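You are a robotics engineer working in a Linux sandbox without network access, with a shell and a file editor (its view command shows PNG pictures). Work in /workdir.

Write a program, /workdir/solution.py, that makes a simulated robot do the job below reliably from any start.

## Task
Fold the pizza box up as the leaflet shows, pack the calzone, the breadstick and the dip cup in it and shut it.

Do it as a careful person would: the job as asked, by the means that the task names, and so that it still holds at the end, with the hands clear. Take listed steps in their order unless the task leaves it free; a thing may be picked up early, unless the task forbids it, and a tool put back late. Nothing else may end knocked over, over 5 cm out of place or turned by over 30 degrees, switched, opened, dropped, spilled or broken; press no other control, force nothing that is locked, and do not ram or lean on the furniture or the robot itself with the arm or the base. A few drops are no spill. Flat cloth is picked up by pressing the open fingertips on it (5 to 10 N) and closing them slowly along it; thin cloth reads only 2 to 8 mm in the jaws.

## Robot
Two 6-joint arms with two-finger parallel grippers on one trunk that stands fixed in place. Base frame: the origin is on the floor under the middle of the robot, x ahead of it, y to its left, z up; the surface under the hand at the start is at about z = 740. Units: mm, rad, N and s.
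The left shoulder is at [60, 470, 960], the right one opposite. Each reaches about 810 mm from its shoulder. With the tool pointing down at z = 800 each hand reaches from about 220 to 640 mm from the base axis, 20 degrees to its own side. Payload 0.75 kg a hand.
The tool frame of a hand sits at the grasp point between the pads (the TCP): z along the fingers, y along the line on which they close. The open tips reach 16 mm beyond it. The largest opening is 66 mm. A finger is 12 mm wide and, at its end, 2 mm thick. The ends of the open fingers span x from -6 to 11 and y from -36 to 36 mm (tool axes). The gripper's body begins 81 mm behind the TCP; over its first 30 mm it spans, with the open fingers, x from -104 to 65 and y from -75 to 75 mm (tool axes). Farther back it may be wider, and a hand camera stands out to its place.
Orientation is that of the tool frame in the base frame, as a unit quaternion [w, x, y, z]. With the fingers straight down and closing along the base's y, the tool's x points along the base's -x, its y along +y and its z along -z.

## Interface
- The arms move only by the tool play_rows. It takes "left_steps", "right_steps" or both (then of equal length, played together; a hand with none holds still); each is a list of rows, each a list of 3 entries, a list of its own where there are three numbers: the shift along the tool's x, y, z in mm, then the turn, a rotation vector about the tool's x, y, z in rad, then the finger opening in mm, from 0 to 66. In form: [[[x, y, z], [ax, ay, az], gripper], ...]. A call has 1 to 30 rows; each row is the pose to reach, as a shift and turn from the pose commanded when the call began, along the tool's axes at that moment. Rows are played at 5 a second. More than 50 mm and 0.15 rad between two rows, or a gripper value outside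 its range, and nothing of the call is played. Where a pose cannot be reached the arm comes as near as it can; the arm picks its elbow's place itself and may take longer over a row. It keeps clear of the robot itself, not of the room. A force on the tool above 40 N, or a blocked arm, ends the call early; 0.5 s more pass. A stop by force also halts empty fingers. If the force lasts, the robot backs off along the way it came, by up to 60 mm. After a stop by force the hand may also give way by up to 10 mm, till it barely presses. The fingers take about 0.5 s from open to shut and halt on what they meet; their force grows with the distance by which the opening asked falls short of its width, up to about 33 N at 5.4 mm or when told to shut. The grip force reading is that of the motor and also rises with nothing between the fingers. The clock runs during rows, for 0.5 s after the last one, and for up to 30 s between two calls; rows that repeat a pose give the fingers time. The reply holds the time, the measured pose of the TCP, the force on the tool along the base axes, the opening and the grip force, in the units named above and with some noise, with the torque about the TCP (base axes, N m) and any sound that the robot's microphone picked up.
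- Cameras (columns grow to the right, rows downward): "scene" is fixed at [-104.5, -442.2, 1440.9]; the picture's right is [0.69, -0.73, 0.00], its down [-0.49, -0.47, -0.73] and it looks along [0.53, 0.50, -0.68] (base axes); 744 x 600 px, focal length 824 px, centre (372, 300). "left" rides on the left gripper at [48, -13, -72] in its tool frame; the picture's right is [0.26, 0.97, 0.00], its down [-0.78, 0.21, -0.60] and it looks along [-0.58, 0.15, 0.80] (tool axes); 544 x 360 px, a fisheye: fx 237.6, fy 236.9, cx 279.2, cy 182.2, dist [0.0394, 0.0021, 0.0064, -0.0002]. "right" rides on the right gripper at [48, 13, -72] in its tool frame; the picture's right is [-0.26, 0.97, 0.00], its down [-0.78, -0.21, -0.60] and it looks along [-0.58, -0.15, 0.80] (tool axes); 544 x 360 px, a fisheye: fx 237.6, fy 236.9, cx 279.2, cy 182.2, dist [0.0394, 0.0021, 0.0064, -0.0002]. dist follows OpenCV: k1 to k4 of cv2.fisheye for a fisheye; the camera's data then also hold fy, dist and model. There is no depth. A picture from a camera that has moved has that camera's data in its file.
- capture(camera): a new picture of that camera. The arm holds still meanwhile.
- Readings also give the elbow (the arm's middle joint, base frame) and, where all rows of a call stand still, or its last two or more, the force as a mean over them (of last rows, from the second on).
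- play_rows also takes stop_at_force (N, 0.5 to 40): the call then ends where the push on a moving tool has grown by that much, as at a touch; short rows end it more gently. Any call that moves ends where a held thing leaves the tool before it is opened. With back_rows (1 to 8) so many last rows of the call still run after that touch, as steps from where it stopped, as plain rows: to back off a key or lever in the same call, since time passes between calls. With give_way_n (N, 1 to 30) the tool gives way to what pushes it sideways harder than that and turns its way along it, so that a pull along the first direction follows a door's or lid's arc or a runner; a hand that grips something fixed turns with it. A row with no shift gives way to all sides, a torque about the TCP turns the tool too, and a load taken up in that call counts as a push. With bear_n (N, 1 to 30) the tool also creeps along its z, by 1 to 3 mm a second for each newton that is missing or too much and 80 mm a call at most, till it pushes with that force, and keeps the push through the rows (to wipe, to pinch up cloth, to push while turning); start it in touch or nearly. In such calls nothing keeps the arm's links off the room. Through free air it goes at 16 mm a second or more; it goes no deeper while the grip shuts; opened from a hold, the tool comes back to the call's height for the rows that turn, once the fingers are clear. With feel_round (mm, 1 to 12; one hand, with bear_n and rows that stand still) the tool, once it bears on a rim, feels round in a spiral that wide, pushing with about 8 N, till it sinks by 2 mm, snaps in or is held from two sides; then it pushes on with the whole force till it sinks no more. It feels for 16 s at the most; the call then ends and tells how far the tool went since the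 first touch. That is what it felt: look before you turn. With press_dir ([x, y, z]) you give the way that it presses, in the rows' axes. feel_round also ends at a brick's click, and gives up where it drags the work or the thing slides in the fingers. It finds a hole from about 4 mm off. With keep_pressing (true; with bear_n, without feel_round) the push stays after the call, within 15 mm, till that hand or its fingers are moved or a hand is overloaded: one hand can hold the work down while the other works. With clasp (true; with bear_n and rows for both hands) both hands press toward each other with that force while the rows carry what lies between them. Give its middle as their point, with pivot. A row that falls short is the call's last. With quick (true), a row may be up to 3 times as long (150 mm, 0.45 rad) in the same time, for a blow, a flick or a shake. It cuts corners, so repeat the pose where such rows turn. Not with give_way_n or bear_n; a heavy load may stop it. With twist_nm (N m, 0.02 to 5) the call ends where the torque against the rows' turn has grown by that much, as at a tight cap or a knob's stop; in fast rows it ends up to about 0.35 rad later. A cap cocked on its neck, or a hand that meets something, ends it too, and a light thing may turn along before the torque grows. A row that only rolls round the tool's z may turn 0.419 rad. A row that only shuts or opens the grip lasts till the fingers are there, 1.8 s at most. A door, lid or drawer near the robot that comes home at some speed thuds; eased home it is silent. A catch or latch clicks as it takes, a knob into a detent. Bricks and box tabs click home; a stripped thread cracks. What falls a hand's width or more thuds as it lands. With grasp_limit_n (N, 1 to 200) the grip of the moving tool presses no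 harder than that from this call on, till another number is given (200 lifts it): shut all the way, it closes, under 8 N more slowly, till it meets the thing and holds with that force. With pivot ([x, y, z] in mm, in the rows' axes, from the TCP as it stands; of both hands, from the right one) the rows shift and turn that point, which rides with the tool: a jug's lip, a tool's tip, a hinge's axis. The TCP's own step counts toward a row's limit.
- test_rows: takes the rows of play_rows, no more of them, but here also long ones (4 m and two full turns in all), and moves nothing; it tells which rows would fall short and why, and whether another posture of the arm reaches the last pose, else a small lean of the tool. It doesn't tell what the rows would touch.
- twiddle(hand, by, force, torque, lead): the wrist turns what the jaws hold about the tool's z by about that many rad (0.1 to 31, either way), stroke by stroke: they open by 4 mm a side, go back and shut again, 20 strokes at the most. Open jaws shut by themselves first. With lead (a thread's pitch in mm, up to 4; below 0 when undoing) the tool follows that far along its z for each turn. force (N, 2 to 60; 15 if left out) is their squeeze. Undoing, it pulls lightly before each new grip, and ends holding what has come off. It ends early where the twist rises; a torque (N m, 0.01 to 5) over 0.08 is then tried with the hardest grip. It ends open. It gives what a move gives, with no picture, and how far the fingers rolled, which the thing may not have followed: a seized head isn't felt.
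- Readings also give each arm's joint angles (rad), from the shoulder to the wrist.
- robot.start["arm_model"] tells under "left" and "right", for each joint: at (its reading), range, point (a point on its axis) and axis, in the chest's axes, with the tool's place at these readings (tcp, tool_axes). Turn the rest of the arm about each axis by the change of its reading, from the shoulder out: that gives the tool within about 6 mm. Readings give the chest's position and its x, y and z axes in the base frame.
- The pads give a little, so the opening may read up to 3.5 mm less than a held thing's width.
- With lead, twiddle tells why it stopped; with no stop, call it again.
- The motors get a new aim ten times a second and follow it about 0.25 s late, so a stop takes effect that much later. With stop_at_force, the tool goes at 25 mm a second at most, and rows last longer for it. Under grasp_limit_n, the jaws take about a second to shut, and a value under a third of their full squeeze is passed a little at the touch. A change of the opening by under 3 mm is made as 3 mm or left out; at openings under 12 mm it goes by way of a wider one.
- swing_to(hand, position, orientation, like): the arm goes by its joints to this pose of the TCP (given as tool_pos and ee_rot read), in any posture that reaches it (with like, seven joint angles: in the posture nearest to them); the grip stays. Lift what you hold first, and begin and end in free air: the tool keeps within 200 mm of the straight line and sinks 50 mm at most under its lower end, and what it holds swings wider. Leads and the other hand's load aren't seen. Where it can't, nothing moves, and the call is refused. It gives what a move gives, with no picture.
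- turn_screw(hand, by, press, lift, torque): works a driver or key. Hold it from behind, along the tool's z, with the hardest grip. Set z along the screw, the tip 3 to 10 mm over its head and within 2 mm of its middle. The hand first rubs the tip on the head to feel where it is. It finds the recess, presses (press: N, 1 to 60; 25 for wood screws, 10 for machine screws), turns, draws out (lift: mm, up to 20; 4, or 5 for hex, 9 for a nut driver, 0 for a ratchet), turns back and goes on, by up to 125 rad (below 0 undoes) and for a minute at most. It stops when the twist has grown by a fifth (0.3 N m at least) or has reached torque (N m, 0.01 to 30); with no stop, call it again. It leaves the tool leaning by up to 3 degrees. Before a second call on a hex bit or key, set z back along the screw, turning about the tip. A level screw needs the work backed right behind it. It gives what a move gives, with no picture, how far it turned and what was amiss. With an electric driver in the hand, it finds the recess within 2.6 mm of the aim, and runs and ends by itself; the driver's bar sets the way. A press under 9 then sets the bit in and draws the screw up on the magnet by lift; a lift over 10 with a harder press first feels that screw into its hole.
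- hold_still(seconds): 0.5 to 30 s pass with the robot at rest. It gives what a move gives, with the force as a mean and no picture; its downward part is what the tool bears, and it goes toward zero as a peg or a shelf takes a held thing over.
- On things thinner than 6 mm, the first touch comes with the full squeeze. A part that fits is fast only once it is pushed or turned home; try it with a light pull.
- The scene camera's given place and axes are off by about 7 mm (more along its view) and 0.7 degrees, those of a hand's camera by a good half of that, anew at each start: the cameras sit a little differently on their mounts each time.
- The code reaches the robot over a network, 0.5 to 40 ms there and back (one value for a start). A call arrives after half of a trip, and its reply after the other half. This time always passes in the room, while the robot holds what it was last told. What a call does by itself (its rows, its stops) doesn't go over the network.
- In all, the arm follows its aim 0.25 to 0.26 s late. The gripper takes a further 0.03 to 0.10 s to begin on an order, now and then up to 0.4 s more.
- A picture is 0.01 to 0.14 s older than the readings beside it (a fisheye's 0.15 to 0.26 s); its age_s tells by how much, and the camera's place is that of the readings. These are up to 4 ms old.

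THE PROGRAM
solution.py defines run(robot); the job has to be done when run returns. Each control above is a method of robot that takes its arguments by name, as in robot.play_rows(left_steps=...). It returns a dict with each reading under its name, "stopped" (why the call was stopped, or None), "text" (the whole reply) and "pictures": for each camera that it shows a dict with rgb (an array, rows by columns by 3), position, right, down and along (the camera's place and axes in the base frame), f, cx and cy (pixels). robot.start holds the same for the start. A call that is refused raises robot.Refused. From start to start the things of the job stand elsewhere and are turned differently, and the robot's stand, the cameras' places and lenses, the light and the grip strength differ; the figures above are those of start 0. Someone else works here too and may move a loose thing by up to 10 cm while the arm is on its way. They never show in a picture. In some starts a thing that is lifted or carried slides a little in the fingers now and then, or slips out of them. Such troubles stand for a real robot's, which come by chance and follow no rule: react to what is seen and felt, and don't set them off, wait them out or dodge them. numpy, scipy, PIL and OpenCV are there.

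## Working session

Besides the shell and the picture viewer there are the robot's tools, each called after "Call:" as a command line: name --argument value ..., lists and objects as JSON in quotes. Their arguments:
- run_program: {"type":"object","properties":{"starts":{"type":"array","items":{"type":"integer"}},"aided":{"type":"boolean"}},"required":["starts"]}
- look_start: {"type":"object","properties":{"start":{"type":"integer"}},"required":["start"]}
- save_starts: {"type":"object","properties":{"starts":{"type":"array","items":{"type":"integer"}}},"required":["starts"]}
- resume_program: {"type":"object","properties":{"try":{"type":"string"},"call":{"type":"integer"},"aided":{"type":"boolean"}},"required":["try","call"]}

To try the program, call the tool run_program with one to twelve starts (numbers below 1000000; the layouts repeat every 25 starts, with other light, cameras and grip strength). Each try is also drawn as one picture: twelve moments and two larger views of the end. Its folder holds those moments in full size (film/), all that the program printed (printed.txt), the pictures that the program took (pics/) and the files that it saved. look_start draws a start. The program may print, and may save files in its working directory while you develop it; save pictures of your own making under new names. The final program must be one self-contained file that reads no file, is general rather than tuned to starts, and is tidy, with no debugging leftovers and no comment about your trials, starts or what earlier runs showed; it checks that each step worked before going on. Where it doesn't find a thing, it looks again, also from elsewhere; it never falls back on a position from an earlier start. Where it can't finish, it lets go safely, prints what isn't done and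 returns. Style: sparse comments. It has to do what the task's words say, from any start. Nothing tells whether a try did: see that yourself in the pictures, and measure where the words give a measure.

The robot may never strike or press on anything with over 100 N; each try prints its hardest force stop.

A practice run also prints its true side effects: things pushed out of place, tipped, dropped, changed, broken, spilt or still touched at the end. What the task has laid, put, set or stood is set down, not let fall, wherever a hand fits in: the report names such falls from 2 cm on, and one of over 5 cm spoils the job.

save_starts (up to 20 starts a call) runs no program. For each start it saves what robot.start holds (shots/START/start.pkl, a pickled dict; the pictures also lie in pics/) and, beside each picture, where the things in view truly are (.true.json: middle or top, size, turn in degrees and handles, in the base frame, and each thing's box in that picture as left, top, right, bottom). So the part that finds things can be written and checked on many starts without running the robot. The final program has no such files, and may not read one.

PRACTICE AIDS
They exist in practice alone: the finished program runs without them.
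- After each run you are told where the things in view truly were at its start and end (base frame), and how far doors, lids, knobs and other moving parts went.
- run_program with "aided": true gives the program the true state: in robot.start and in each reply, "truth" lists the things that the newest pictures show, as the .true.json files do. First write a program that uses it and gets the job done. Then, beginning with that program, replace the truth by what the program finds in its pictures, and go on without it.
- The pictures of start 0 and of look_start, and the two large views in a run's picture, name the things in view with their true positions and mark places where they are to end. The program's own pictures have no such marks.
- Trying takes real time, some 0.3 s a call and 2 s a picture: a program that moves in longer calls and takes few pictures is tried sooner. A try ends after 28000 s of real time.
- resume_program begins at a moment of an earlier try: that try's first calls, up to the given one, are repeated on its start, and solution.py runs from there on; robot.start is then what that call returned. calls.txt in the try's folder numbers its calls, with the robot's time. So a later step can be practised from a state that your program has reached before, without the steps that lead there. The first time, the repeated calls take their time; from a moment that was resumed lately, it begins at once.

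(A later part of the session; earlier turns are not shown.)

Call:
run_program --starts '[20,21,23,45,46,48,31,28,39,47]' --aided true

```text
start 20: the program ran to its end; ended at 1708 s after 625 calls; force stops 1, the hardest at 40 N; side effects: none; picture: runs/088_start20/film.png
truly, at the start (base frame, mm): pizza box middle [389.0, 149.0, 741.0], turned -12.0 degrees; calzone middle [540.0, -218.0, 761.0], turned 67.0 degrees; pizza box inside top [390.0, 151.0, 743.0], turned -12.0 degrees; breadstick middle [466.0, -176.0, 760.0], turned 54.0 degrees; dip cup middle [396.0, -137.0, 762.0], turned 70.0 degrees; serving board middle [466.0, -176.0, 745.0], turned 60.0 degrees; pizza box inner wall middle [353.0, -22.0, 741.0], turned to 0.0 degrees (shut 90.0, open 0.0); pizza box wall top middle [359.0, 6.0, 741.0], turned to -0.0 degrees (shut 90.0, open 0.0); pizza box front wall middle [365.0, 35.0, 741.0], turned to -0.0 degrees (shut 90.0, open 0.0); pizza box left side middle [280.0, 173.0, 741.0], turned to 0.0 degrees (shut 90.0, open 0.0); pizza box left front ear middle [255.0, 58.0, 741.0], turned to -0.0 degrees (shut 90.0, open 0.0); pizza box right front ear middle [474.0, 11.0, 741.0], turned to -0.0 degrees (shut 90.0, open 0.0); pizza box right side middle [499.0, 126.0, 741.0], turned to 0.0 degrees (shut 90.0, open 0.0); pizza box back wall middle [414.0, 264.0, 741.0], turned to -0.0 degrees (shut 90.0, open 0.0); pizza box left back ear middle [304.0, 287.0, 741.0], turned to 0.0 degrees (shut 90.0, open 0.0); pizza box right back ear middle [523.0, 240.0, 741.0], turned to 0.0 degrees (shut 90.0, open 0.0)
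truly, at the end (base frame, mm): pizza box middle [388.0, 94.0, 741.0], turned -5.0 degrees; calzone middle [540.0, -217.0, 761.0], turned 67.0 degrees; pizza box inside top [388.0, 96.0, 743.0], turned -5.0 degrees; breadstick middle [466.0, -175.0, 760.0], turned 54.0 degrees; dip cup middle [404.0, -130.0, 762.0], turned 60.0 degrees; pizza box lid flap middle [413.0, 355.0, 894.0], turned to 56.7 degrees (shut 90.0, open 0.0); pizza box left lid wing middle [325.0, 293.0, 831.0], turned to 90.1 degrees (shut 90.0, open 0.0); pizza box lid middle [408.0, 297.0, 814.0], turned to 30.0 degrees (shut 90.0, open 0.0); pizza box right lid wing middle [489.0, 278.0, 831.0], turned to 88.3 degrees (shut 90.0, open 0.0); pizza box left back ear middle [339.0, 191.0, 767.0], turned to 84.0 degrees (shut 90.0, open 0.0); pizza box back wall middle [399.0, 210.0, 748.0], turned to 13.8 degrees (shut 90.0, open 0.0); scrap tray middle [370.0, 710.0, 751.0], turned -90.0 degrees; pizza box right back ear middle [455.0, 179.0, 767.0], turned to 84.0 degrees (shut 90.0, open 0.0); serving board middle [466.0, -175.0, 745.0], turned 60.0 degrees; pizza box left side middle [302.0, 103.0, 767.0], turned to 89.3 degrees (shut 90.0, open 0.0); pizza box right side middle [475.0, 86.0, 767.0], turned to 89.2 degrees (shut 90.0, open 0.0)
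truly, parts that move: pizza box inner wall turns from 90 (shut) to 0 (open) degrees: 0 at the start, 0 to 110.1 on the way, 88.9 at the end; pizza box wall top turns from 90 (shut) to 0 (open) degrees: -0 at the start, -0 to 96.5 on the way, 90.3 at the end; pizza box front wall turns from 90 (shut) to 0 (open) degrees: -0 at the start, -7.7 to 90.5 on the way, 89.4 at the end; pizza box left side turns from 90 (shut) to 0 (open) degrees: 0 at the start, 0 to 163.3 on the way, 89.3 at the end; pizza box left front ear turns from 90 (shut) to 0 (open) degrees: -0 at the start, -78.8 to 143.6 on the way, 89.6 at the end; pizza box right front ear turns from 90 (shut) to 0 (open) degrees: -0 at the start, -76.9 to 141 on the way, 89.6 at the end; pizza box right side turns from 90 (shut) to 0 (open) degrees: 0 at the start, 0 to 162.5 on the way, 89.2 at the end; pizza box back wall turns from 90 (shut) to 0 (open) degrees: -0 at the start, -1.9 to 49.3 on the way, 13.8 at the end
cal 14 misfit 3.5 d=[4,-4] -1  edge 232.0
!! 190 fold the front the right arm finds no way to raise the front wall
!! 436 fold the back a move was cut short
STUCK in the back wall could not fold the back
625 calls 2226 s @=388,94,-5 fr=89 to=90 in=89 ba=14 li=30 fl=57 ns=89 nfe=90 nbe=84 nw=90 fs=89 ffe=90 fbe=84 fw=88 cal=[540,-217,761,67,0] bre=[466,-175,760,54,0] dip=[404,-130,762,60,0] ser=[466,-175,745,60,0]

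start 21: the program ran to its end; ended at 1931 s after 845 calls; force stops 1, the hardest at 40 N; side effects: none; picture: runs/088_start21/film.png
truly, at the start (base frame, mm): pizza box middle [436.0, 244.0, 741.0], turned -33.0 degrees; calzone middle [571.0, -77.0, 761.0], turned 101.0 degrees; pizza box inside top [437.0, 246.0, 743.0], turned -33.0 degrees; breadstick middle [486.0, -83.0, 760.0], turned 88.0 degrees; dip cup middle [407.0, -88.0, 762.0], turned 104.0 degrees; serving board middle [486.0, -83.0, 745.0], turned 94.0 degrees; pizza box front wall middle [371.0, 146.0, 741.0], turned to -0.0 degrees (shut 90.0, open 0.0); pizza box left front ear middle [277.0, 208.0, 741.0], turned to -0.0 degrees (shut 90.0, open 0.0); pizza box left side middle [342.0, 306.0, 741.0], turned to 0.0 degrees (shut 90.0, open 0.0); pizza box wall top middle [355.0, 122.0, 741.0], turned to -0.0 degrees (shut 90.0, open 0.0); pizza box inner wall middle [340.0, 98.0, 741.0], turned to 0.0 degrees (shut 90.0, open 0.0); pizza box right front ear middle [465.0, 85.0, 741.0], turned to -0.0 degrees (shut 90.0, open 0.0); pizza box right side middle [529.0, 183.0, 741.0], turned to 0.0 degrees (shut 90.0, open 0.0); pizza box back wall middle [500.0, 342.0, 741.0], turned to -0.0 degrees (shut 90.0, open 0.0); pizza box left back ear middle [406.0, 403.0, 741.0], turned to 0.0 degrees (shut 90.0, open 0.0); pizza box right back ear middle [593.0, 280.0, 741.0], turned to 0.0 degrees (shut 90.0, open 0.0)
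truly, at the end (base frame, mm): pizza box middle [389.0, 101.0, 741.0], turned 2.0 degrees; calzone middle [571.0, -77.0, 761.0], turned 101.0 degrees; pizza box inside top [389.0, 102.0, 743.0], turned 2.0 degrees; breadstick middle [486.0, -83.0, 760.0], turned 88.0 degrees; dip cup middle [363.0, 143.0, 756.0], turned 89.0 degrees; pizza box lid flap middle [381.0, 353.0, 911.0], turned to 60.1 degrees (shut 90.0, open 0.0); pizza box left lid wing middle [301.0, 282.0, 847.0], turned to 90.3 degrees (shut 90.0, open 0.0); pizza box lid middle [383.0, 296.0, 831.0], turned to 10.2 degrees (shut 90.0, open 0.0); pizza box right lid wing middle [464.0, 287.0, 847.0], turned to 95.1 degrees (shut 90.0, open 0.0); pizza box back wall middle [386.0, 213.0, 756.0], turned to 34.1 degrees (shut 90.0, open 0.0); pizza box left back ear middle [328.0, 190.0, 767.0], turned to 85.0 degrees (shut 90.0, open 0.0); pizza box right back ear middle [445.0, 193.0, 767.0], turned to 84.5 degrees (shut 90.0, open 0.0); pizza box left side middle [302.0, 98.0, 767.0], turned to 89.6 degrees (shut 90.0, open 0.0); pizza box right side middle [476.0, 103.0, 767.0], turned to 89.2 degrees (shut 90.0, open 0.0); scrap tray middle [420.0, 810.0, 751.0], turned -90.0 degrees; serving board middle [486.0, -83.0, 745.0], turned 94.0 degrees
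truly, parts that move: pizza box front wall turns from 90 (shut) to 0 (open) degrees: -0 at the start, -5.4 to 91 on the way, 89.5 at the end; pizza box left front ear turns from 90 (shut) to 0 (open) degrees: -0 at the start, -78.8 to 150.9 on the way, 89.6 at the end; pizza box left side turns from 90 (shut) to 0 (open) degrees: 0 at the start, 0 to 163.3 on the way, 89.6 at the end; pizza box wall top turns from 90 (shut) to 0 (open) degrees: -0 at the start, -0.1 to 97.2 on the way, 83.7 at the end; pizza box inner wall turns from 90 (shut) to 0 (open) degrees: 0 at the start, -5.1 to 110.7 on the way, 95.5 at the end; pizza box right front ear turns from 90 (shut) to 0 (open) degrees: -0 at the start, -77.2 to 142.8 on the way, 89.6 at the end; pizza box right side turns from 90 (shut) to 0 (open) degrees: 0 at the start, 0 to 162.7 on the way, 89.2 at the end; pizza box back wall turns from 90 (shut) to 0 (open) degrees: -0 at the start, -1.8 to 90.5 on the way, 34.1 at the end
ver the right arm finds no way to roll the inner wall over
!! 389 fold the far wing the finger slid off the edge
!! 405 fold the far wing the finger slid off the edge
!! 421 fold the far wing the finger slid off the edge
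!! 437 fold the far wing the finger slid off the edge
!! 454 fold the far wing the finger slid off the edge
!! 471 fold the far wing the finger slid off the edge
!! 488 fold the far wing the finger slid off the edge
!! 504 fold the far wing the finger slid off the edge
!! 573 fold the flap a move was cut short
!! 693 pack the calzone the right arm finds no way to pack the calzone
!! 698 pack the calzone the right arm finds no way to pack the calzone
!! 703 pack the calzone the right arm finds no way to pack the calzone
!! 708 pack the calzone the right arm finds no way to pack the calzone
!! 713 pack the calzone the right arm finds no way to pack the calzone
!! 718 pack the calzone the right arm finds no way to pack the calzone
!! 723 pack the calzone the right arm finds no way to pack the calzone
!! 728 pack the calzone the right arm finds no way to pack the calzone
!! 750 pack the calzone the right arm finds no way to pack the calzone
!! 757 pack the calzone the right arm finds no way to pack the calzone
!! 762 pack the calzone the right arm finds no way to pack the calzone
!! 767 pack the calzone the right arm finds no way to pack the calzone
!! 772 pack the calzone the right arm finds no way to pack the calzone
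!! 777 pack the calzone the right arm finds no way to pack the calzone
!! 782 pack the calzone the right arm finds no way to pack the calzone
!! 787 pack the calzone the right arm finds no way to pack the calzone
!! 801 pack the calzone the right arm finds no way to pack the calzone
!! 808 pack the calzone the right arm finds no way to pack the calzone
!! 813 pack the calzone the right arm finds no way to pack the calzone
!! 818 pack the calzone the right arm finds no way to pack the calzone
!! 823 pack the calzone the right arm finds no way to pack the calzone
!! 828 pack the calzone the right arm finds no way to pack the calzone
!! 833 pack the calzone the right arm finds no way to pack the calzone
!! 838 pack the calzone the right arm finds no way to pack the calzone
STUCK in packing the food could not pack the calzone
845 calls 2178 s @=389,101,2 fr=90 to=84 in=96 ba=34 li=10 fl=60 ns=90 nfe=90 nbe=85 nw=90 fs=89 ffe=90 fbe=84 fw=95 cal=[571,-77,761,101,0] bre=[486,-83,760,88,0] dip=[363,143,756,89,0] ser=[486,-83,745,94,0]

start 23: the program ran to its end; ended at 830 s after 338 calls; force stops 2, the hardest at 40 N; side effects: none; picture: runs/088_start23/film.png
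truly, at the start (base frame, mm): pizza box middle [321.0, 176.0, 741.0], turned -7.0 degrees; calzone middle [304.0, -124.0, 761.0], turned -86.0 degrees; pizza box inside top [321.0, 178.0, 743.0], turned -7.0 degrees; breadstick middle [389.0, -129.0, 760.0], turned -99.0 degrees; dip cup middle [469.0, -134.0, 762.0], turned -83.0 degrees; pizza box front wall middle [306.0, 60.0, 741.0], turned to -0.0 degrees (shut 90.0, open 0.0); pizza box right side middle [432.0, 162.0, 741.0], turned to 0.0 degrees (shut 90.0, open 0.0); serving board middle [389.0, -129.0, 745.0], turned -93.0 degrees; pizza box wall top middle [302.0, 31.0, 741.0], turned to -0.0 degrees (shut 90.0, open 0.0); pizza box right front ear middle [417.0, 45.0, 741.0], turned to -0.0 degrees (shut 90.0, open 0.0); pizza box left side middle [210.0, 190.0, 741.0], turned to 0.0 degrees (shut 90.0, open 0.0); pizza box inner wall middle [298.0, 3.0, 741.0], turned to 0.0 degrees (shut 90.0, open 0.0); pizza box left front ear middle [195.0, 74.0, 741.0], turned to -0.0 degrees (shut 90.0, open 0.0); pizza box back wall middle [336.0, 292.0, 741.0], turned to -0.0 degrees (shut 90.0, open 0.0); pizza box right back ear middle [447.0, 277.0, 741.0], turned to 0.0 degrees (shut 90.0, open 0.0); pizza box left back ear middle [225.0, 306.0, 741.0], turned to 0.0 degrees (shut 90.0, open 0.0)
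truly, at the end (base frame, mm): pizza box middle [378.0, 255.0, 742.0], turned -1.0 degrees; calzone middle [304.0, -124.0, 761.0], turned -86.0 degrees; pizza box inside top [378.0, 256.0, 743.0], turned -1.0 degrees; breadstick middle [389.0, -129.0, 760.0], turned -99.0 degrees; dip cup middle [469.0, -134.0, 762.0], turned -83.0 degrees; pizza box left back ear middle [321.0, 346.0, 767.0], turned to 84.3 degrees (shut 90.0, open 0.0); pizza box lid middle [381.0, 484.0, 742.0], turned to -0.0 degrees (shut 90.0, open 0.0); pizza box back wall middle [380.0, 372.0, 742.0], turned to 0.0 degrees (shut 90.0, open 0.0); pizza box left lid wing middle [279.0, 488.0, 742.0], turned to 0.1 degrees (shut 90.0, open 0.0); pizza box right back ear middle [437.0, 345.0, 767.0], turned to 83.5 degrees (shut 90.0, open 0.0); pizza box left side middle [292.0, 256.0, 767.0], turned to 89.5 degrees (shut 90.0, open 0.0); pizza box right lid wing middle [483.0, 486.0, 742.0], turned to 0.1 degrees (shut 90.0, open 0.0); pizza box lid flap middle [383.0, 591.0, 742.0], turned to 0.0 degrees (shut 90.0, open 0.0); pizza box right side middle [465.0, 253.0, 767.0], turned to 90.6 degrees (shut 90.0, open 0.0); pizza box left front ear middle [320.0, 164.0, 767.0], turned to 83.7 degrees (shut 90.0, open 0.0); pizza box right front ear middle [434.0, 162.0, 767.0], turned to 82.9 degrees (shut 90.0, open 0.0)
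truly, parts that move: pizza box front wall turns from 90 (shut) to 0 (open) degrees: -0 at the start, -4.3 to 1.2 on the way, 0 at the end; pizza box right side turns from 90 (shut) to 0 (open) degrees: 0 at the start, 0 to 161.2 on the way, 90.6 at the end; pizza box wall top turns from 90 (shut) to 0 (open) degrees: -0 at the start, -0.3 to 1.5 on the way, 0.4 at the end; pizza box right front ear turns from 90 (shut) to 0 (open) degrees: -0 at the start, -70 to 142.6 on the way, 82.9 at the end; pizza box left side turns from 90 (shut) to 0 (open) degrees: 0 at the start, 0 to 162.4 on the way, 89.5 at the end; pizza box inner wall turns from 90 (shut) to 0 (open) degrees: 0 at the start, 0 to 2.3 on the way, 0.4 at the end; pizza box left front ear turns from 90 (shut) to 0 (open) degrees: -0 at the start, -78 to 143.2 on the way, 83.7 at the end; pizza box back wall turns from 90 (shut) to 0 (open) degrees: -0 at the start, -1.9 to 0.4 on the way, 0 at the end
cal 14 misfit 5.5 d=[-5,4] 0  edge 176.0
!! 71 fold the near side a move was cut short
!! 140 fold the near side a move was cut short
!! 223 fold the front the right arm finds no way to raise the front wall
!! 237 fold the front the right arm finds no way to raise the front wall
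!! 241 fold the front the right arm finds no way to raise the front wall
!! 245 fold the front the right arm finds no way to raise the front wall
!! 249 fold the front the right arm finds no way to raise the front wall
!! 266 fold the front the right arm finds no way to raise the front wall
!! 278 fold the front the right arm finds no way to raise the front wall
!! 282 fold the front the right arm finds no way to raise the front wall
!! 286 fold the front the right arm finds no way to raise the front wall
!! 290 fold the front the right arm finds no way to raise the front wall
!! 307 fold the front the right arm finds no way to raise the front wall
!! 319 fold the front the right arm finds no way to raise the front wall
!! 323 fold the front the right arm finds no way to raise the front wall
!! 327 fold the front the right arm finds no way to raise the front wall
!! 331 fold the front the right arm finds no way to raise the front wall
STUCK in the front wall could not fold the front
338 calls 932 s @=378,255,-1 ns=90 nfe=84 nbe=84 fs=91 ffe=83 fbe=84 cal=[304,-124,761,-86,0] bre=[389,-129,760,-99,0] dip=[469,-134,762,-83,0] ser=[389,-129,745,-93,0]

start 45: the program ran to its end; ended at 1585 s after 708 calls; force stops 2, the hardest at 40 N; side effects: none; picture: runs/088_start45/film.png
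truly, at the start (base frame, mm): pizza box middle [389.0, 149.0, 741.0], turned -12.0 degrees; calzone middle [540.0, -218.0, 761.0], turned 67.0 degrees; pizza box inside top [390.0, 151.0, 743.0], turned -12.0 degrees; breadstick middle [466.0, -176.0, 760.0], turned 54.0 degrees; dip cup middle [396.0, -137.0, 762.0], turned 70.0 degrees; pizza box inner wall middle [353.0, -22.0, 741.0], turned to 0.0 degrees (shut 90.0, open 0.0); pizza box left side middle [280.0, 173.0, 741.0], turned to 0.0 degrees (shut 90.0, open 0.0); pizza box wall top middle [359.0, 6.0, 741.0], turned to -0.0 degrees (shut 90.0, open 0.0); serving board middle [466.0, -176.0, 745.0], turned 60.0 degrees; pizza box left front ear middle [255.0, 58.0, 741.0], turned to -0.0 degrees (shut 90.0, open 0.0); pizza box front wall middle [365.0, 35.0, 741.0], turned to -0.0 degrees (shut 90.0, open 0.0); pizza box left back ear middle [304.0, 287.0, 741.0], turned to 0.0 degrees (shut 90.0, open 0.0); pizza box back wall middle [414.0, 264.0, 741.0], turned to -0.0 degrees (shut 90.0, open 0.0); pizza box right front ear middle [474.0, 11.0, 741.0], turned to -0.0 degrees (shut 90.0, open 0.0); pizza box right side middle [499.0, 126.0, 741.0], turned to 0.0 degrees (shut 90.0, open 0.0); pizza box right back ear middle [523.0, 240.0, 741.0], turned to 0.0 degrees (shut 90.0, open 0.0)
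truly, at the end (base frame, mm): pizza box middle [381.0, 97.0, 741.0], turned 0.0 degrees; pizza box back wall middle [381.0, 190.0, 767.0], turned to 87.6 degrees (shut 90.0, open 0.0); scrap tray middle [370.0, 710.0, 751.0], turned -90.0 degrees; serving board middle [465.0, -176.0, 745.0], turned 60.0 degrees; pizza box lid middle [381.0, 104.0, 791.0], turned to 93.3 degrees (shut 90.0, open 0.0); pizza box left lid wing middle [298.0, 102.0, 771.0], turned to 89.4 degrees (shut 90.0, open 0.0); pizza box left side middle [294.0, 98.0, 767.0], turned to 89.4 degrees (shut 90.0, open 0.0); pizza box right lid wing middle [460.0, 101.0, 771.0], turned to 96.8 degrees (shut 90.0, open 0.0); pizza box right side middle [467.0, 97.0, 767.0], turned to 89.4 degrees (shut 90.0, open 0.0)
truly, parts that move: pizza box inner wall turns from 90 (shut) to 0 (open) degrees: 0 at the start, 0 to 110.4 on the way, 88.4 at the end; pizza box left side turns from 90 (shut) to 0 (open) degrees: 0 at the start, 0 to 163.3 on the way, 89.4 at the end; pizza box wall top turns from 90 (shut) to 0 (open) degrees: -0 at the start, -0 to 97.1 on the way, 90.8 at the end; pizza box left front ear turns from 90 (shut) to 0 (open) degrees: -0 at the start, -78.8 to 143 on the way, 89.6 at the end; pizza box front wall turns from 90 (shut) to 0 (open) degrees: -0 at the start, -3.7 to 90.5 on the way, 89.4 at the end; pizza box left back ear turns from 90 (shut) to 0 (open) degrees: 0 at the start, -78.8 to 142.9 on the way, 89.5 at the end; pizza box back wall turns from 90 (shut) to 0 (open) degrees: -0 at the start, -1.9 to 90.5 on the way, 87.6 at the end; pizza box right front ear turns from 90 (shut) to 0 (open) degrees: -0 at the start, -78.8 to 140.8 on the way, 89.6 at the end
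cal 14 misfit 3.2 d=[3,-4] -1  edge 232.0
!! 70 fold the near side a move was cut short
!! 96 fold the far side a move was cut short
!! 238 fold the front the right arm finds no way to raise the front wall
!! 293 roll the inner wall over the right arm finds no way to roll the inner wall over
!! 382 fold the far wing the finger slid off the edge
!! 436 fold the flap the finger slid off the edge
!! 559 pack the calzone the calzone slipped out
!! 576 pack the calzone the calzone slipped out
!! 593 pack the calzone the calzone slipped out
!! 610 pack the calzone the calzone slipped out
!! 627 pack the calzone the calzone slipped out
ALL DONE
708 calls 1868 s @=381,97,0 fr=89 to=91 in=88 ba=88 li=93 fl=86 ns=89 nfe=90 nbe=90 nw=89 fs=89 ffe=90 fbe=90 fw=97 cal=[349,70,754,91,0] bre=[420,98,753,90,0] dip=[354,145,756,59,0] ser=[465,-176,745,60,0]

start 46: the program ran to its end; ended at 1688 s after 762 calls; force stops 1, the hardest at 40 N; side effects: none; picture: runs/088_start46/film.png
truly, at the start (base frame, mm): pizza box middle [436.0, 244.0, 741.0], turned -33.0 degrees; calzone middle [571.0, -77.0, 761.0], turned 101.0 degrees; pizza box inside top [437.0, 246.0, 743.0], turned -33.0 degrees; breadstick middle [486.0, -83.0, 760.0], turned 88.0 degrees; dip cup middle [407.0, -88.0, 762.0], turned 104.0 degrees; pizza box left side middle [342.0, 306.0, 741.0], turned to 0.0 degrees (shut 90.0, open 0.0); pizza box left front ear middle [277.0, 208.0, 741.0], turned to -0.0 degrees (shut 90.0, open 0.0); pizza box front wall middle [371.0, 146.0, 741.0], turned to -0.0 degrees (shut 90.0, open 0.0); pizza box wall top middle [355.0, 122.0, 741.0], turned to -0.0 degrees (shut 90.0, open 0.0); pizza box inner wall middle [340.0, 98.0, 741.0],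 turned to 0.0 degrees (shut 90.0, open 0.0); pizza box left back ear middle [406.0, 403.0, 741.0], turned to 0.0 degrees (shut 90.0, open 0.0); pizza box right side middle [529.0, 183.0, 741.0], turned to 0.0 degrees (shut 90.0, open 0.0); pizza box right front ear middle [465.0, 85.0, 741.0], turned to -0.0 degrees (shut 90.0, open 0.0); pizza box back wall middle [500.0, 342.0, 741.0], turned to -0.0 degrees (shut 90.0, open 0.0); serving board middle [486.0, -83.0, 745.0], turned 94.0 degrees; pizza box right back ear middle [593.0, 280.0, 741.0], turned to 0.0 degrees (shut 90.0, open 0.0)
truly, at the end (base frame, mm): pizza box middle [387.0, 96.0, 741.0], turned -1.0 degrees; calzone middle [571.0, -77.0, 761.0], turned 101.0 degrees; pizza box inside top [387.0, 98.0, 743.0], turned -1.0 degrees; breadstick middle [487.0, -83.0, 760.0], turned 88.0 degrees; dip cup middle [363.0, 140.0, 756.0], turned 97.0 degrees; pizza box lid flap middle [390.0, 344.0, 912.0], turned to 67.4 degrees (shut 90.0, open 0.0); pizza box left lid wing middle [307.0, 280.0, 848.0], turned to 89.8 degrees (shut 90.0, open 0.0); pizza box lid middle [389.0, 291.0, 832.0], turned to 10.5 degrees (shut 90.0, open 0.0); pizza box right lid wing middle [469.0, 278.0, 848.0], turned to 94.9 degrees (shut 90.0, open 0.0); pizza box back wall middle [388.0, 209.0, 756.0], turned to 34.5 degrees (shut 90.0, open 0.0); pizza box left back ear middle [329.0, 187.0, 767.0], turned to 84.8 degrees (shut 90.0, open 0.0); pizza box right back ear middle [446.0, 186.0, 767.0], turned to 84.7 degrees (shut 90.0, open 0.0); pizza box left side middle [300.0, 97.0, 767.0], turned to 89.4 degrees (shut 90.0, open 0.0); pizza box right side middle [473.0, 95.0, 767.0], turned to 89.3 degrees (shut 90.0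, open 0.0); scrap tray middle [420.0, 810.0, 751.0], turned -90.0 degrees; serving board middle [487.0, -83.0, 745.0], turned 94.0 degrees
truly, parts that move: pizza box left side turns from 90 (shut) to 0 (open) degrees: 0 at the start, 0 to 163.4 on the way, 89.4 at the end; pizza box left front ear turns from 90 (shut) to 0 (open) degrees: -0 at the start, -78.8 to 142.4 on the way, 89.6 at the end; pizza box front wall turns from 90 (shut) to 0 (open) degrees: -0 at the start, -4.4 to 90.5 on the way, 89.4 at the end; pizza box wall top turns from 90 (shut) to 0 (open) degrees: -0 at the start, -0.1 to 97.1 on the way, 91.3 at the end; pizza box inner wall turns from 90 (shut) to 0 (open) degrees: 0 at the start, 0 to 110.4 on the way, 87.9 at the end; pizza box left back ear turns from 90 (shut) to 0 (open) degrees: 0 at the start, -78.8 to 143.6 on the way, 84.8 at the end; pizza box right side turns from 90 (shut) to 0 (open) degrees: 0 at the start, 0 to 162.9 on the way, 89.3 at the end; pizza box right front ear turns from 90 (shut) to 0 (open) degrees: -0 at the start, -78.1 to 143.3 on the way, 89.6 at the end
cal 14 misfit 4.2 d=[-4,3] -1  edge 272.0
!! 91 fold the near side a move was cut short
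!! 286 fold the front the right arm finds no way to raise the front wall
!! 424 fold the far wing the finger slid off the edge
!! 440 fold the far wing the finger slid off the edge
!! 478 fold the flap the finger slid off the edge
!! 621 pack the calzone the right arm finds no way to pack the calzone
!! 626 pack the calzone the right arm finds no way to pack the calzone
!! 631 pack the calzone the right arm finds no way to pack the calzone
!! 636 pack the calzone the right arm finds no way to pack the calzone
!! 641 pack the calzone the right arm finds no way to pack the calzone
!! 646 pack the calzone the right arm finds no way to pack the calzone
!! 651 pack the calzone the right arm finds no way to pack the calzone
!! 656 pack the calzone the right arm finds no way to pack the calzone
!! 671 pack the calzone the right arm finds no way to pack the calzone
!! 676 pack the calzone the right arm finds no way to pack the calzone
!! 681 pack the calzone the right arm finds no way to pack the calzone
!! 686 pack the calzone the right arm finds no way to pack the calzone
!! 691 pack the calzone the right arm finds no way to pack the calzone
!! 696 pack the calzone the right arm finds no way to pack the calzone
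!! 701 pack the calzone the right arm finds no way to pack the calzone
!! 706 pack the calzone the right arm finds no way to pack the calzone
!! 720 pack the calzone the right arm finds no way to pack the calzone
!! 725 pack the calzone the right arm finds no way to pack the calzone
!! 730 pack the calzone the right arm finds no way to pack the calzone
!! 735 pack the calzone the right arm finds no way to pack the calzone
!! 740 pack the calzone the right arm finds no way to pack the calzone
!! 745 pack the calzone the right arm finds no way to pack the calzone
!! 750 pack the calzone the right arm finds no way to pack the calzone
!! 755 pack the calzone the right arm finds no way to pack the calzone
STUCK in packing the food could not pack the calzone
762 calls 1954 s @=387,96,-1 fr=89 to=91 in=88 ba=34 li=10 fl=67 ns=89 nfe=90 nbe=85 nw=90 fs=89 ffe=90 fbe=85 fw=95 cal=[571,-77,761,101,0] bre=[487,-83,760,88,0] dip=[363,140,756,97,0] ser=[487,-83,745,94,0]

start 48: the program ran to its end; ended at 852 s after 328 calls; force stops 1, the hardest at 40 N; side effects: none; picture: runs/088_start48/film.png
truly, at the start (base frame, mm): pizza box middle [321.0, 176.0, 741.0], turned -7.0 degrees; calzone middle [304.0, -124.0, 761.0], turned -86.0 degrees; pizza box inside top [321.0, 178.0, 743.0], turned -7.0 degrees; breadstick middle [389.0, -129.0, 760.0], turned -99.0 degrees; dip cup middle [469.0, -134.0, 762.0], turned -83.0 degrees; serving board middle [389.0, -129.0, 745.0], turned -93.0 degrees; pizza box inner wall middle [298.0, 3.0, 741.0], turned to 0.0 degrees (shut 90.0, open 0.0); pizza box right side middle [432.0, 162.0, 741.0], turned to 0.0 degrees (shut 90.0, open 0.0); pizza box back wall middle [336.0, 292.0, 741.0], turned to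 -0.0 degrees (shut 90.0, open 0.0); pizza box wall top middle [302.0, 31.0, 741.0], turned to -0.0 degrees (shut 90.0, open 0.0); pizza box right back ear middle [447.0, 278.0, 741.0], turned to 0.0 degrees (shut 90.0, open 0.0); pizza box front wall middle [306.0, 60.0, 741.0], turned to -0.0 degrees (shut 90.0, open 0.0); pizza box right front ear middle [417.0, 45.0, 741.0], turned to -0.0 degrees (shut 90.0, open 0.0); pizza box left side middle [210.0, 190.0, 741.0], turned to 0.0 degrees (shut 90.0, open 0.0); pizza box left back ear middle [225.0, 306.0, 741.0], turned to 0.0 degrees (shut 90.0, open 0.0); pizza box lid middle [350.0, 403.0, 741.0], turned to 0.0 degrees (shut 90.0, open 0.0)
truly, at the end (base frame, mm): pizza box middle [387.0, 209.0, 742.0], turned 0.0 degrees; calzone middle [304.0, -124.0, 761.0], turned -86.0 degrees; pizza box inside top [387.0, 211.0, 743.0], turned 0.0 degrees; breadstick middle [389.0, -129.0, 760.0], turned -99.0 degrees; dip cup middle [469.0, -134.0, 762.0], turned -83.0 degrees; pizza box left lid wing middle [287.0, 442.0, 742.0], turned to 0.1 degrees (shut 90.0, open 0.0); pizza box lid middle [389.0, 438.0, 741.0], turned to 0.1 degrees (shut 90.0, open 0.0); pizza box left back ear middle [328.0, 300.0, 769.0], turned to 84.7 degrees (shut 90.0, open 0.0); pizza box back wall middle [388.0, 326.0, 742.0], turned to -0.1 degrees (shut 90.0, open 0.0); pizza box lid flap middle [389.0, 546.0, 742.0], turned to 0.0 degrees (shut 90.0, open 0.0); pizza box right back ear middle [446.0, 300.0, 767.0], turned to 83.8 degrees (shut 90.0, open 0.0); pizza box right lid wing middle [491.0, 441.0, 742.0], turned to 0.1 degrees (shut 90.0, open 0.0); pizza box left side middle [299.0, 209.0, 767.0], turned to 86.7 degrees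 (shut 90.0, open 0.0); pizza box right side middle [474.0, 208.0, 767.0], turned to 89.7 degrees (shut 90.0, open 0.0); leaflet middle [671.0, 397.0, 873.0], turned -69.0 degrees; pizza box left front ear middle [328.0, 118.0, 769.0], turned to 84.3 degrees (shut 90.0, open 0.0)
truly, parts that move: pizza box inner wall turns from 90 (shut) to 0 (open) degrees: 0 at the start, 0 to 3.8 on the way, 0.3 at the end; pizza box right side turns from 90 (shut) to 0 (open) degrees: 0 at the start, 0 to 161.6 on the way, 89.7 at the end; pizza box back wall turns from 90 (shut) to 0 (open) degrees: -0 at the start, -1.9 to 0.3 on the way, -0.1 at the end; pizza box wall top turns from 90 (shut) to 0 (open) degrees: -0 at the start, -0.2 to 2.3 on the way, 0.2 at the end; pizza box right back ear turns from 90 (shut) to 0 (open) degrees: 0 at the start, -72 to 141.8 on the way, 83.8 at the end; pizza box front wall turns from 90 (shut) to 0 (open) degrees: -0 at the start, -6 to 2.8 on the way, 0 at the end; pizza box right front ear turns from 90 (shut) to 0 (open) degrees: -0 at the start, -71.8 to 151 on the way, 83.2 at the end; pizza box left side turns from 90 (shut) to 0 (open) degrees: 0 at the start, 0 to 162.3 on the way, 86.7 at the end
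cal 14 misfit 4.7 d=[-4,5] 0  edge 176.0
!! 50 fold the near side the left arm finds no way to lift the near side
!! 118 fold the far side a move was cut short
!! 214 fold the front the right arm finds no way to raise the front wall
!! 228 fold the front the right arm finds no way to raise the front wall
!! 232 fold the front the right arm finds no way to raise the front wall
!! 244 fold the front the left arm finds no way to grip the near side
!! 256 fold the front the right arm finds no way to raise the front wall
!! 280 fold the front the right arm finds no way to raise the front wall
!! 284 fold the front the right arm finds no way to raise the front wall
!! 288 fold the front the right arm finds no way to raise the front wall
!! 292 fold the front the right arm finds no way to raise the front wall
!! 296 fold the front the right arm finds no way to raise the front wall
!! 305 fold the front the right arm finds no way to raise the front wall
!! 309 fold the front the right arm finds no way to raise the front wall
!! 313 fold the front the right arm finds no way to raise the front wall
!! 317 fold the front the right arm finds no way to raise the front wall
!! 321 fold the front the right arm finds no way to raise the front wall
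STUCK in the front wall could not fold the front
328 calls 981 s @=387,209,0 ns=87 nfe=84 nbe=85 fs=90 ffe=83 fbe=84 cal=[304,-124,761,-86,0] bre=[389,-129,760,-99,0] dip=[469,-134,762,-83,0] ser=[389,-129,745,-93,0]

start 31: the program ran to its end; ended at 1388 s after 616 calls; force stops 1, the hardest at 40 N; side effects: none; picture: runs/088_start31/film.png
truly, at the start (base frame, mm): pizza box middle [439.0, 220.0, 741.0], turned -2.0 degrees; calzone middle [403.0, -109.0, 761.0], turned -100.0 degrees; pizza box inside top [439.0, 221.0, 743.0], turned -2.0 degrees; breadstick middle [485.0, -134.0, 760.0], turned -113.0 degrees; dip cup middle [561.0, -157.0, 762.0], turned -97.0 degrees; pizza box left front ear middle [322.0, 107.0, 741.0], turned to -0.0 degrees (shut 90.0, open 0.0); pizza box left side middle [327.0, 224.0, 741.0], turned to 0.0 degrees (shut 90.0, open 0.0); pizza box front wall middle [434.0, 103.0, 741.0], turned to -0.0 degrees (shut 90.0, open 0.0); pizza box wall top middle [433.0, 74.0, 741.0], turned to -0.0 degrees (shut 90.0, open 0.0); pizza box inner wall middle [432.0, 45.0, 741.0], turned to 0.0 degrees (shut 90.0, open 0.0); pizza box left back ear middle [332.0, 341.0, 741.0], turned to 0.0 degrees (shut 90.0, open 0.0); pizza box right front ear middle [546.0, 98.0, 741.0], turned to -0.0 degrees (shut 90.0, open 0.0); pizza box back wall middle [444.0, 337.0, 741.0], turned to -0.0 degrees (shut 90.0, open 0.0); pizza box right side middle [551.0, 215.0, 741.0], turned to 0.0 degrees (shut 90.0, open 0.0)
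truly, at the end (base frame, mm): pizza box middle [380.0, 89.0, 741.0], turned -1.0 degrees; pizza box back wall middle [381.0, 182.0, 767.0], turned to 87.5 degrees (shut 90.0, open 0.0); pizza box lid middle [380.0, 96.0, 793.0], turned to 92.1 degrees (shut 90.0, open 0.0); pizza box left lid wing middle [298.0, 94.0, 773.0], turned to 88.9 degrees (shut 90.0, open 0.0); pizza box left side middle [293.0, 90.0, 767.0], turned to 89.4 degrees (shut 90.0, open 0.0); serving board middle [485.0, -134.0, 745.0], turned -107.0 degrees; leaflet middle [696.0, 281.0, 873.0], turned -92.0 degrees; pizza box right side middle [467.0, 87.0, 767.0], turned to 89.2 degrees (shut 90.0, open 0.0)
truly, parts that move: pizza box left front ear turns from 90 (shut) to 0 (open) degrees: -0 at the start, -78.8 to 143.9 on the way, 89.6 at the end; pizza box left side turns from 90 (shut) to 0 (open) degrees: 0 at the start, 0 to 163.3 on the way, 89.4 at the end; pizza box front wall turns from 90 (shut) to 0 (open) degrees: -0 at the start, -3.9 to 90.5 on the way, 89.5 at the end; pizza box wall top turns from 90 (shut) to 0 (open) degrees: -0 at the start, -0.2 to 97.1 on the way, 82.7 at the end; pizza box inner wall turns from 90 (shut) to 0 (open) degrees: 0 at the start, 0 to 103.4 on the way, 96.5 at the end; pizza box left back ear turns from 90 (shut) to 0 (open) degrees: 0 at the start, -78.8 to 143.1 on the way, 89.4 at the end; pizza box right front ear turns from 90 (shut) to 0 (open) degrees: -0 at the start, -70.4 to 148.6 on the way, 89.6 at the end; pizza box back wall turns from 90 (shut) to 0 (open) degrees: -0 at the start, -1.9 to 90.5 on the way, 87.5 at the end
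cal 14 misfit 5.0 d=[0,2] 0  edge 176.0
!! 61 fold the near side the finger slid over the edge
!! 128 fold the far side a move was cut short
!! 324 fold the near wing the finger slid off the edge
!! 375 fold the far wing the finger slid off the edge
!! 395 fold the far wing the finger slid over the edge
ALL DONE
616 calls 1639 s @=380,89,-1 fr=90 to=83 in=96 ba=88 li=92 fl=88 ns=89 nfe=90 nbe=89 nw=89 fs=89 ffe=90 fbe=90 fw=89 cal=[347,66,754,-89,0] bre=[420,89,753,-91,0] dip=[354,136,756,-39,0] ser=[485,-134,745,-107,0]

start 28: the program ran to its end; ended at 1429 s after 593 calls; force stops 0; side effects: none; picture: runs/088_start28/film.png
truly, at the start (base frame, mm): pizza box middle [492.0, 129.0, 741.0], turned -5.0 degrees; calzone middle [356.0, -176.0, 761.0], turned -87.0 degrees; pizza box inside top [493.0, 131.0, 743.0], turned -5.0 degrees; breadstick middle [441.0, -181.0, 760.0], turned -100.0 degrees; dip cup middle [521.0, -187.0, 762.0], turned -84.0 degrees; pizza box left side middle [381.0, 139.0, 741.0], turned to 0.0 degrees (shut 90.0, open 0.0); pizza box left front ear middle [371.0, 22.0, 741.0], turned to -0.0 degrees (shut 90.0, open 0.0); pizza box left back ear middle [391.0, 255.0, 741.0], turned to 0.0 degrees (shut 90.0, open 0.0); pizza box front wall middle [482.0, 12.0, 741.0], turned to -0.0 degrees (shut 90.0, open 0.0); pizza box wall top middle [480.0, -16.0, 741.0], turned to -0.0 degrees (shut 90.0, open 0.0); pizza box inner wall middle [477.0, -45.0, 741.0], turned to 0.0 degrees (shut 90.0, open 0.0); pizza box back wall middle [502.0, 246.0, 741.0], turned to -0.0 degrees (shut 90.0, open 0.0); pizza box right side middle [604.0, 120.0, 741.0], turned to 0.0 degrees (shut 90.0, open 0.0); pizza box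 left lid wing middle [411.0, 370.0, 741.0], turned to 0.0 degrees (shut 90.0, open 0.0); pizza box right front ear middle [594.0, 3.0, 741.0], turned to -0.0 degrees (shut 90.0, open 0.0); serving board middle [441.0, -181.0, 745.0], turned -94.0 degrees
truly, at the end (base frame, mm): pizza box back wall middle [388.0, 185.0, 767.0], turned to 87.6 degrees (shut 90.0, open 0.0); serving board middle [440.0, -181.0, 745.0], turned -94.0 degrees; pizza box lid middle [388.0, 100.0, 791.0], turned to 93.3 degrees (shut 90.0, open 0.0); pizza box left lid wing middle [305.0, 96.0, 771.0], turned to 89.0 degrees (shut 90.0, open 0.0); pizza box left side middle [301.0, 92.0, 767.0], turned to 89.6 degrees (shut 90.0, open 0.0); scrap tray middle [420.0, 760.0, 751.0], turned -90.0 degrees; pizza box right lid wing middle [470.0, 97.0, 771.0], turned to 87.9 degrees (shut 90.0, open 0.0); pizza box right side middle [474.0, 92.0, 767.0], turned to 89.6 degrees (shut 90.0, open 0.0)
truly, parts that move: pizza box left side turns from 90 (shut) to 0 (open) degrees: 0 at the start, 0 to 163.4 on the way, 89.6 at the end; pizza box left front ear turns from 90 (shut) to 0 (open) degrees: -0 at the start, -78.8 to 143.8 on the way, 89.6 at the end; pizza box left back ear turns from 90 (shut) to 0 (open) degrees: 0 at the start, -78.8 to 147.8 on the way, 89.4 at the end; pizza box front wall turns from 90 (shut) to 0 (open) degrees: -0 at the start, -7.1 to 90.5 on the way, 89.5 at the end; pizza box wall top turns from 90 (shut) to 0 (open) degrees: -0 at the start, -0 to 97.1 on the way, 93.1 at the end; pizza box inner wall turns from 90 (shut) to 0 (open) degrees: 0 at the start, 0 to 110.3 on the way, 86.1 at the end; pizza box back wall turns from 90 (shut) to 0 (open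) degrees: -0 at the start, -1.7 to 90.5 on the way, 87.6 at the end; pizza box right side turns from 90 (shut) to 0 (open) degrees: 0 at the start, 0 to 162.9 on the way, 89.6 at the end
cal 14 misfit 3.0 d=[1,9] 1  edge 280.0
!! 185 fold the front the right arm finds no way to raise the front wall
!! 261 roll the inner wall over the right arm finds no way to roll the inner wall over
!! 268 roll the inner wall over the right arm finds no way to roll the inner wall over
!! 272 roll the inner wall over the right arm finds no way to roll the inner wall over
ALL DONE
593 calls 1792 s @=388,92,0 fr=90 to=93 in=86 ba=88 li=93 fl=86 ns=90 nfe=90 nbe=89 nw=89 fs=90 ffe=90 fbe=89 fw=88 cal=[358,60,754,-86,0] bre=[430,92,753,-90,0] dip=[364,139,756,-110,0] ser=[440,-181,745,-94,0]

start 39: the program ran to its end; ended at 1605 s after 694 calls; force stops 1, the hardest at 40 N; side effects: none; picture: runs/088_start39/film.png
truly, at the start (base frame, mm): pizza box middle [453.0, 111.0, 741.0], turned -16.0 degrees; calzone middle [544.0, -257.0, 761.0], turned -88.0 degrees; pizza box inside top [453.0, 113.0, 743.0], turned -16.0 degrees; breadstick middle [628.0, -264.0, 760.0], turned -101.0 degrees; dip cup middle [708.0, -271.0, 762.0], turned -85.0 degrees; pizza box left side middle [345.0, 141.0, 741.0], turned to 0.0 degrees (shut 90.0, open 0.0); pizza box left front ear middle [313.0, 28.0, 741.0], turned to -0.0 degrees (shut 90.0, open 0.0); pizza box front wall middle [421.0, -2.0, 741.0], turned to -0.0 degrees (shut 90.0, open 0.0); pizza box wall top middle [413.0, -29.0, 741.0], turned to -0.0 degrees (shut 90.0, open 0.0); pizza box inner wall middle [406.0, -57.0, 741.0], turned to 0.0 degrees (shut 90.0, open 0.0); pizza box left back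 ear middle [376.0, 254.0, 741.0], turned to 0.0 degrees (shut 90.0, open 0.0); pizza box back wall middle [484.0, 224.0, 741.0], turned to -0.0 degrees (shut 90.0, open 0.0); pizza box right side middle [561.0, 81.0, 741.0], turned to 0.0 degrees (shut 90.0, open 0.0); pizza box right front ear middle [529.0, -32.0, 741.0], turned to -0.0 degrees (shut 90.0, open 0.0); pizza box right back ear middle [592.0, 194.0, 741.0], turned to 0.0 degrees (shut 90.0, open 0.0); pizza box left lid wing middle [417.0, 363.0, 741.0], turned to 0.0 degrees (shut 90.0, open 0.0)
truly, at the end (base frame, mm): pizza box middle [378.0, 94.0, 741.0], turned -1.0 degrees; calzone middle [544.0, -257.0, 761.0], turned -88.0 degrees; pizza box inside top [378.0, 96.0, 743.0], turned -1.0 degrees; breadstick middle [628.0, -264.0, 760.0], turned -101.0 degrees; dip cup middle [708.0, -271.0, 762.0], turned -85.0 degrees; pizza box lid flap middle [382.0, 341.0, 912.0], turned to 71.1 degrees (shut 90.0, open 0.0); pizza box left lid wing middle [299.0, 279.0, 848.0], turned to 90.0 degrees (shut 90.0, open 0.0); pizza box lid middle [381.0, 289.0, 832.0], turned to 10.4 degrees (shut 90.0, open 0.0); pizza box right lid wing middle [463.0, 276.0, 848.0], turned to 90.5 degrees (shut 90.0, open 0.0); pizza box back wall middle [380.0, 207.0, 756.0], turned to 34.6 degrees (shut 90.0, open 0.0); pizza box left back ear middle [321.0, 186.0, 767.0], turned to 84.9 degrees (shut 90.0, open 0.0); pizza box right back ear middle [438.0, 184.0, 767.0], turned to 84.6 degrees (shut 90.0, open 0.0); pizza box left side middle [291.0, 96.0, 767.0], turned to 89.5 degrees (shut 90.0, open 0.0); serving board middle [628.0, -264.0, 745.0], turned -95.0 degrees; pizza box right side middle [465.0, 93.0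, 767.0], turned to 89.2 degrees (shut 90.0, open 0.0)
truly, parts that move: pizza box left side turns from 90 (shut) to 0 (open) degrees: 0 at the start, 0 to 162.3 on the way, 89.5 at the end; pizza box left front ear turns from 90 (shut) to 0 (open) degrees: -0 at the start, -77.9 to 149.8 on the way, 89.6 at the end; pizza box front wall turns from 90 (shut) to 0 (open) degrees: -0 at the start, -2.8 to 90.5 on the way, 89.4 at the end; pizza box wall top turns from 90 (shut) to 0 (open) degrees: -0 at the start, -0.2 to 97.2 on the way, 90.5 at the end; pizza box inner wall turns from 90 (shut) to 0 (open) degrees: 0 at the start, -1.3 to 106.9 on the way, 88.7 at the end; pizza box left back ear turns from 90 (shut) to 0 (open) degrees: 0 at the start, -78.3 to 141.8 on the way, 84.9 at the end; pizza box back wall turns from 90 (shut) to 0 (open) degrees: -0 at the start, -4.4 to 90.5 on the way, 34.6 at the end; pizza box right side turns from 90 (shut) to 0 (open) degrees: 0 at the start, 0 to 163 on the way, 89.2 at the end
cal 14 misfit 3.6 d=[7,2] 0  edge 288.0
!! 62 fold the near side the finger slid off the edge
!! 145 fold the near side a move was cut short
!! 220 fold the near front ear the fingers missed the card
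!! 236 fold the near front ear the fingers missed the card
!! 252 fold the near front ear the fingers missed the card
!! 268 fold the near front ear the fingers missed the card
!! 290 fold the near front ear the fingers missed the card
!! 306 fold the near front ear the fingers missed the card
!! 322 fold the near front ear the fingers missed the card
!! 347 fold the near front ear the fingers missed the card
!! 510 fold the far wing the finger slid off the edge
STUCK in packing the food cannot see the dip cup
694 calls 1817 s @=378,94,-1 fr=89 to=90 in=89 ba=35 li=10 fl=71 ns=90 nfe=90 nbe=85 nw=90 fs=89 ffe=90 fbe=85 fw=90 cal=[544,-257,761,-88,0] bre=[628,-264,760,-101,0] dip=[708,-271,762,-85,0] ser=[628,-264,745,-95,0]

start 47: the program ran to its end; ended at 1562 s after 703 calls; force stops 0; side effects: none; picture: runs/088_start47/film.png
truly, at the start (base frame, mm): pizza box middle [489.0, 179.0, 741.0], turned 12.0 degrees; calzone middle [532.0, -199.0, 761.0], turned -77.0 degrees; pizza box inside top [488.0, 181.0, 743.0], turned 12.0 degrees; breadstick middle [616.0, -189.0, 760.0], turned -90.0 degrees; dip cup middle [695.0, -181.0, 762.0], turned -74.0 degrees; pizza box left side middle [379.0, 156.0, 741.0], turned to 0.0 degrees (shut 90.0, open 0.0); pizza box left back ear middle [355.0, 270.0, 741.0], turned to 0.0 degrees (shut 90.0, open 0.0); pizza box back wall middle [465.0, 294.0, 741.0], turned to -0.0 degrees (shut 90.0, open 0.0); pizza box left front ear middle [403.0, 41.0, 741.0], turned to -0.0 degrees (shut 90.0, open 0.0); serving board middle [616.0, -189.0, 745.0], turned -84.0 degrees; pizza box front wall middle [513.0, 64.0, 741.0], turned to -0.0 degrees (shut 90.0, open 0.0); pizza box left lid wing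 middle [341.0, 386.0, 741.0], turned to 0.0 degrees (shut 90.0, open 0.0); pizza box wall top middle [518.0, 36.0, 741.0], turned to -0.0 degrees (shut 90.0, open 0.0); pizza box inner wall middle [524.0, 8.0, 741.0], turned to 0.0 degrees (shut 90.0, open 0.0); pizza box lid middle [442.0, 403.0, 741.0], turned to 0.0 degrees (shut 90.0, open 0.0); pizza box right side middle [598.0, 202.0, 741.0], turned to 0.0 degrees (shut 90.0, open 0.0)
truly, at the end (base frame, mm): pizza box inside top [424.0, 41.0, 743.0], turned 0.0 degrees; scrap tray middle [470.0, 710.0, 751.0], turned -90.0 degrees; pizza box back wall middle [425.0, 132.0, 767.0], turned to 87.6 degrees (shut 90.0, open 0.0); pizza box left lid wing middle [342.0, 44.0, 771.0], turned to 89.5 degrees (shut 90.0, open 0.0); pizza box lid middle [425.0, 47.0, 791.0], turned to 93.5 degrees (shut 90.0, open 0.0); pizza box wall top middle [424.0, -49.0, 793.0], turned to 90.3 degrees (shut 90.0, open 0.0); pizza box left side middle [338.0, 40.0, 767.0], turned to 89.4 degrees (shut 90.0, open 0.0); serving board middle [616.0, -189.0, 745.0], turned -84.0 degrees; pizza box front wall middle [424.0, -52.0, 767.0], turned to 89.4 degrees (shut 90.0, open 0.0)
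truly, parts that move: pizza box left side turns from 90 (shut) to 0 (open) degrees: 0 at the start, 0 to 162.9 on the way, 89.4 at the end; pizza box left back ear turns from 90 (shut) to 0 (open) degrees: 0 at the start, -78.6 to 150 on the way, 89.5 at the end; pizza box back wall turns from 90 (shut) to 0 (open) degrees: -0 at the start, -2.3 to 90.5 on the way, 87.6 at the end; pizza box left front ear turns from 90 (shut) to 0 (open) degrees: -0 at the start, -78.2 to 149.8 on the way, 89.6 at the end; pizza box front wall turns from 90 (shut) to 0 (open) degrees: -0 at the start, -4 to 90.5 on the way, 89.4 at the end; pizza box left lid wing turns from 90 (shut) to 0 (open) degrees: 0 at the start, 0 to 172 on the way, 89.5 at the end; pizza box wall top turns from 90 (shut) to 0 (open) degrees: -0 at the start, -0.3 to 96.8 on the way, 90.3 at the end; pizza box inner wall turns from 90 (shut) to 0 (open) degrees: 0 at the start, 0 to 107 on the way, 88.9 at the end
cal 14 misfit 3.2 d=[5,3] 0  edge 336.0
!! 72 fold the far side the left arm finds no way to lift the far side
!! 196 fold the near front ear the fingers missed the card
!! 212 fold the near front ear the fingers missed the card
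!! 228 fold the near front ear the fingers missed the card
!! 244 fold the near front ear the fingers missed the card
!! 266 fold the near front ear the fingers missed the card
!! 282 fold the near front ear the fingers missed the card
!! 298 fold the near front ear the fingers missed the card
!! 323 fold the near front ear the fingers missed the card
ALL DONE
703 calls 1870 s @=424,40,0 fr=89 to=90 in=89 ba=88 li=94 fl=86 ns=89 nfe=90 nbe=90 nw=90 fs=89 ffe=90 fbe=90 fw=89 cal=[395,13,754,-88,0] bre=[465,40,753,-89,0] dip=[401,89,756,-1,0] ser=[616,-189,745,-84,0]
```

```bash
cd /workdir
cat lg.sh; grep -n "near front ear call" runs/088_start47/log.txt | head -3; awk '/== fold the near front ear call/{c++} c==1||c==2' runs/088_start47/log.txt | cut -c1-170 | head -30
```

```text
#!/bin/bash
# ./lg.sh [run] : compact log
cd /workdir; d=${1:-$(ls -d runs/* | tail -1 | xargs basename)}; cut -c1-${W:-170} runs/$d/log.txt | grep -vE "^[0-9]+ cal " | sed -E 's/([a-z_]+):[0-9]+/\1/'
138:== fold the near front ear call 176 t 508
151:== fold the near front ear call 192 t 564
161:== fold the near front ear call 204 t 595
== fold the near front ear call 176 t 508
  plan turn the near front ear in [1, 0]
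  177 let_go:1070 R e[-1,2,0] F[8,9,-6] w6.6/0 
  plan hold the box [(55, -175)]
179 glance:912 r 48/58 s0 d=[5,2] 0 
  180 hold:1094 R e[0,0,0] F[-8,-7,5] w6.6/0 
  181 hold:1095 R e[1,-1,-2] F[2,2,20] w2.7/0 
183 glance:912 l 46/56 s2 d=[6,1] 0 
  184 turn_ear:1262 L e[0,1,0] F[1,-1,3] w26.1/0 
  185 take_card:1073 L e[1,1,0] F[2,-2,4] w2.0/21 ns=90
  187 turn_ear:1266 L e[0,-1,0] F[-6,6,1] w2.0/21 @=408,217,2 ns=88 nfe=86
  188 turn_ear:1267 L e[0,-1,0] F[0,0,-5] w16.0/0 nfe=84
192 inspect:931 l 260/267 s1 d=[7,2] 0 nfe=62/84
== fold the near front ear call 192 t 564
194 glance:912 l 87/88 s0 d=[6,2] -0 nfe=62/84
  195 turn_ear:1262 L e[4,-1,7] F[1,-1,18] w26.1/1 ba=-1 ns=92
  196 take_card:1073 L e[10,5,7] F[3,0,16] w0.0/15 @=408,216,2 tilt8 fr=8 ba=-2 ns=91 fs=92 ffe=-38
!! Again the fingers missed the card
  197 back_off:1601 L e[0,0,1] F[-1,1,-4] w14.0/0 @=408,217,2 fr=0 ba=0 ns=92
  198 back_off:1606 L e[1,0,-1] F[0,0,-5] w14.0/0 
  199 back_off:1601 R e[0,4,5] F[-3,-3,7] w16.8/0 @=408,216,2
  200 back_off:1606 R e[0,1,0] F[7,7,-4] w17.6/0 @=407,213,1
204 inspect:931 l 268/276 s1 d=[7,3] 0 nfe=48/84
```

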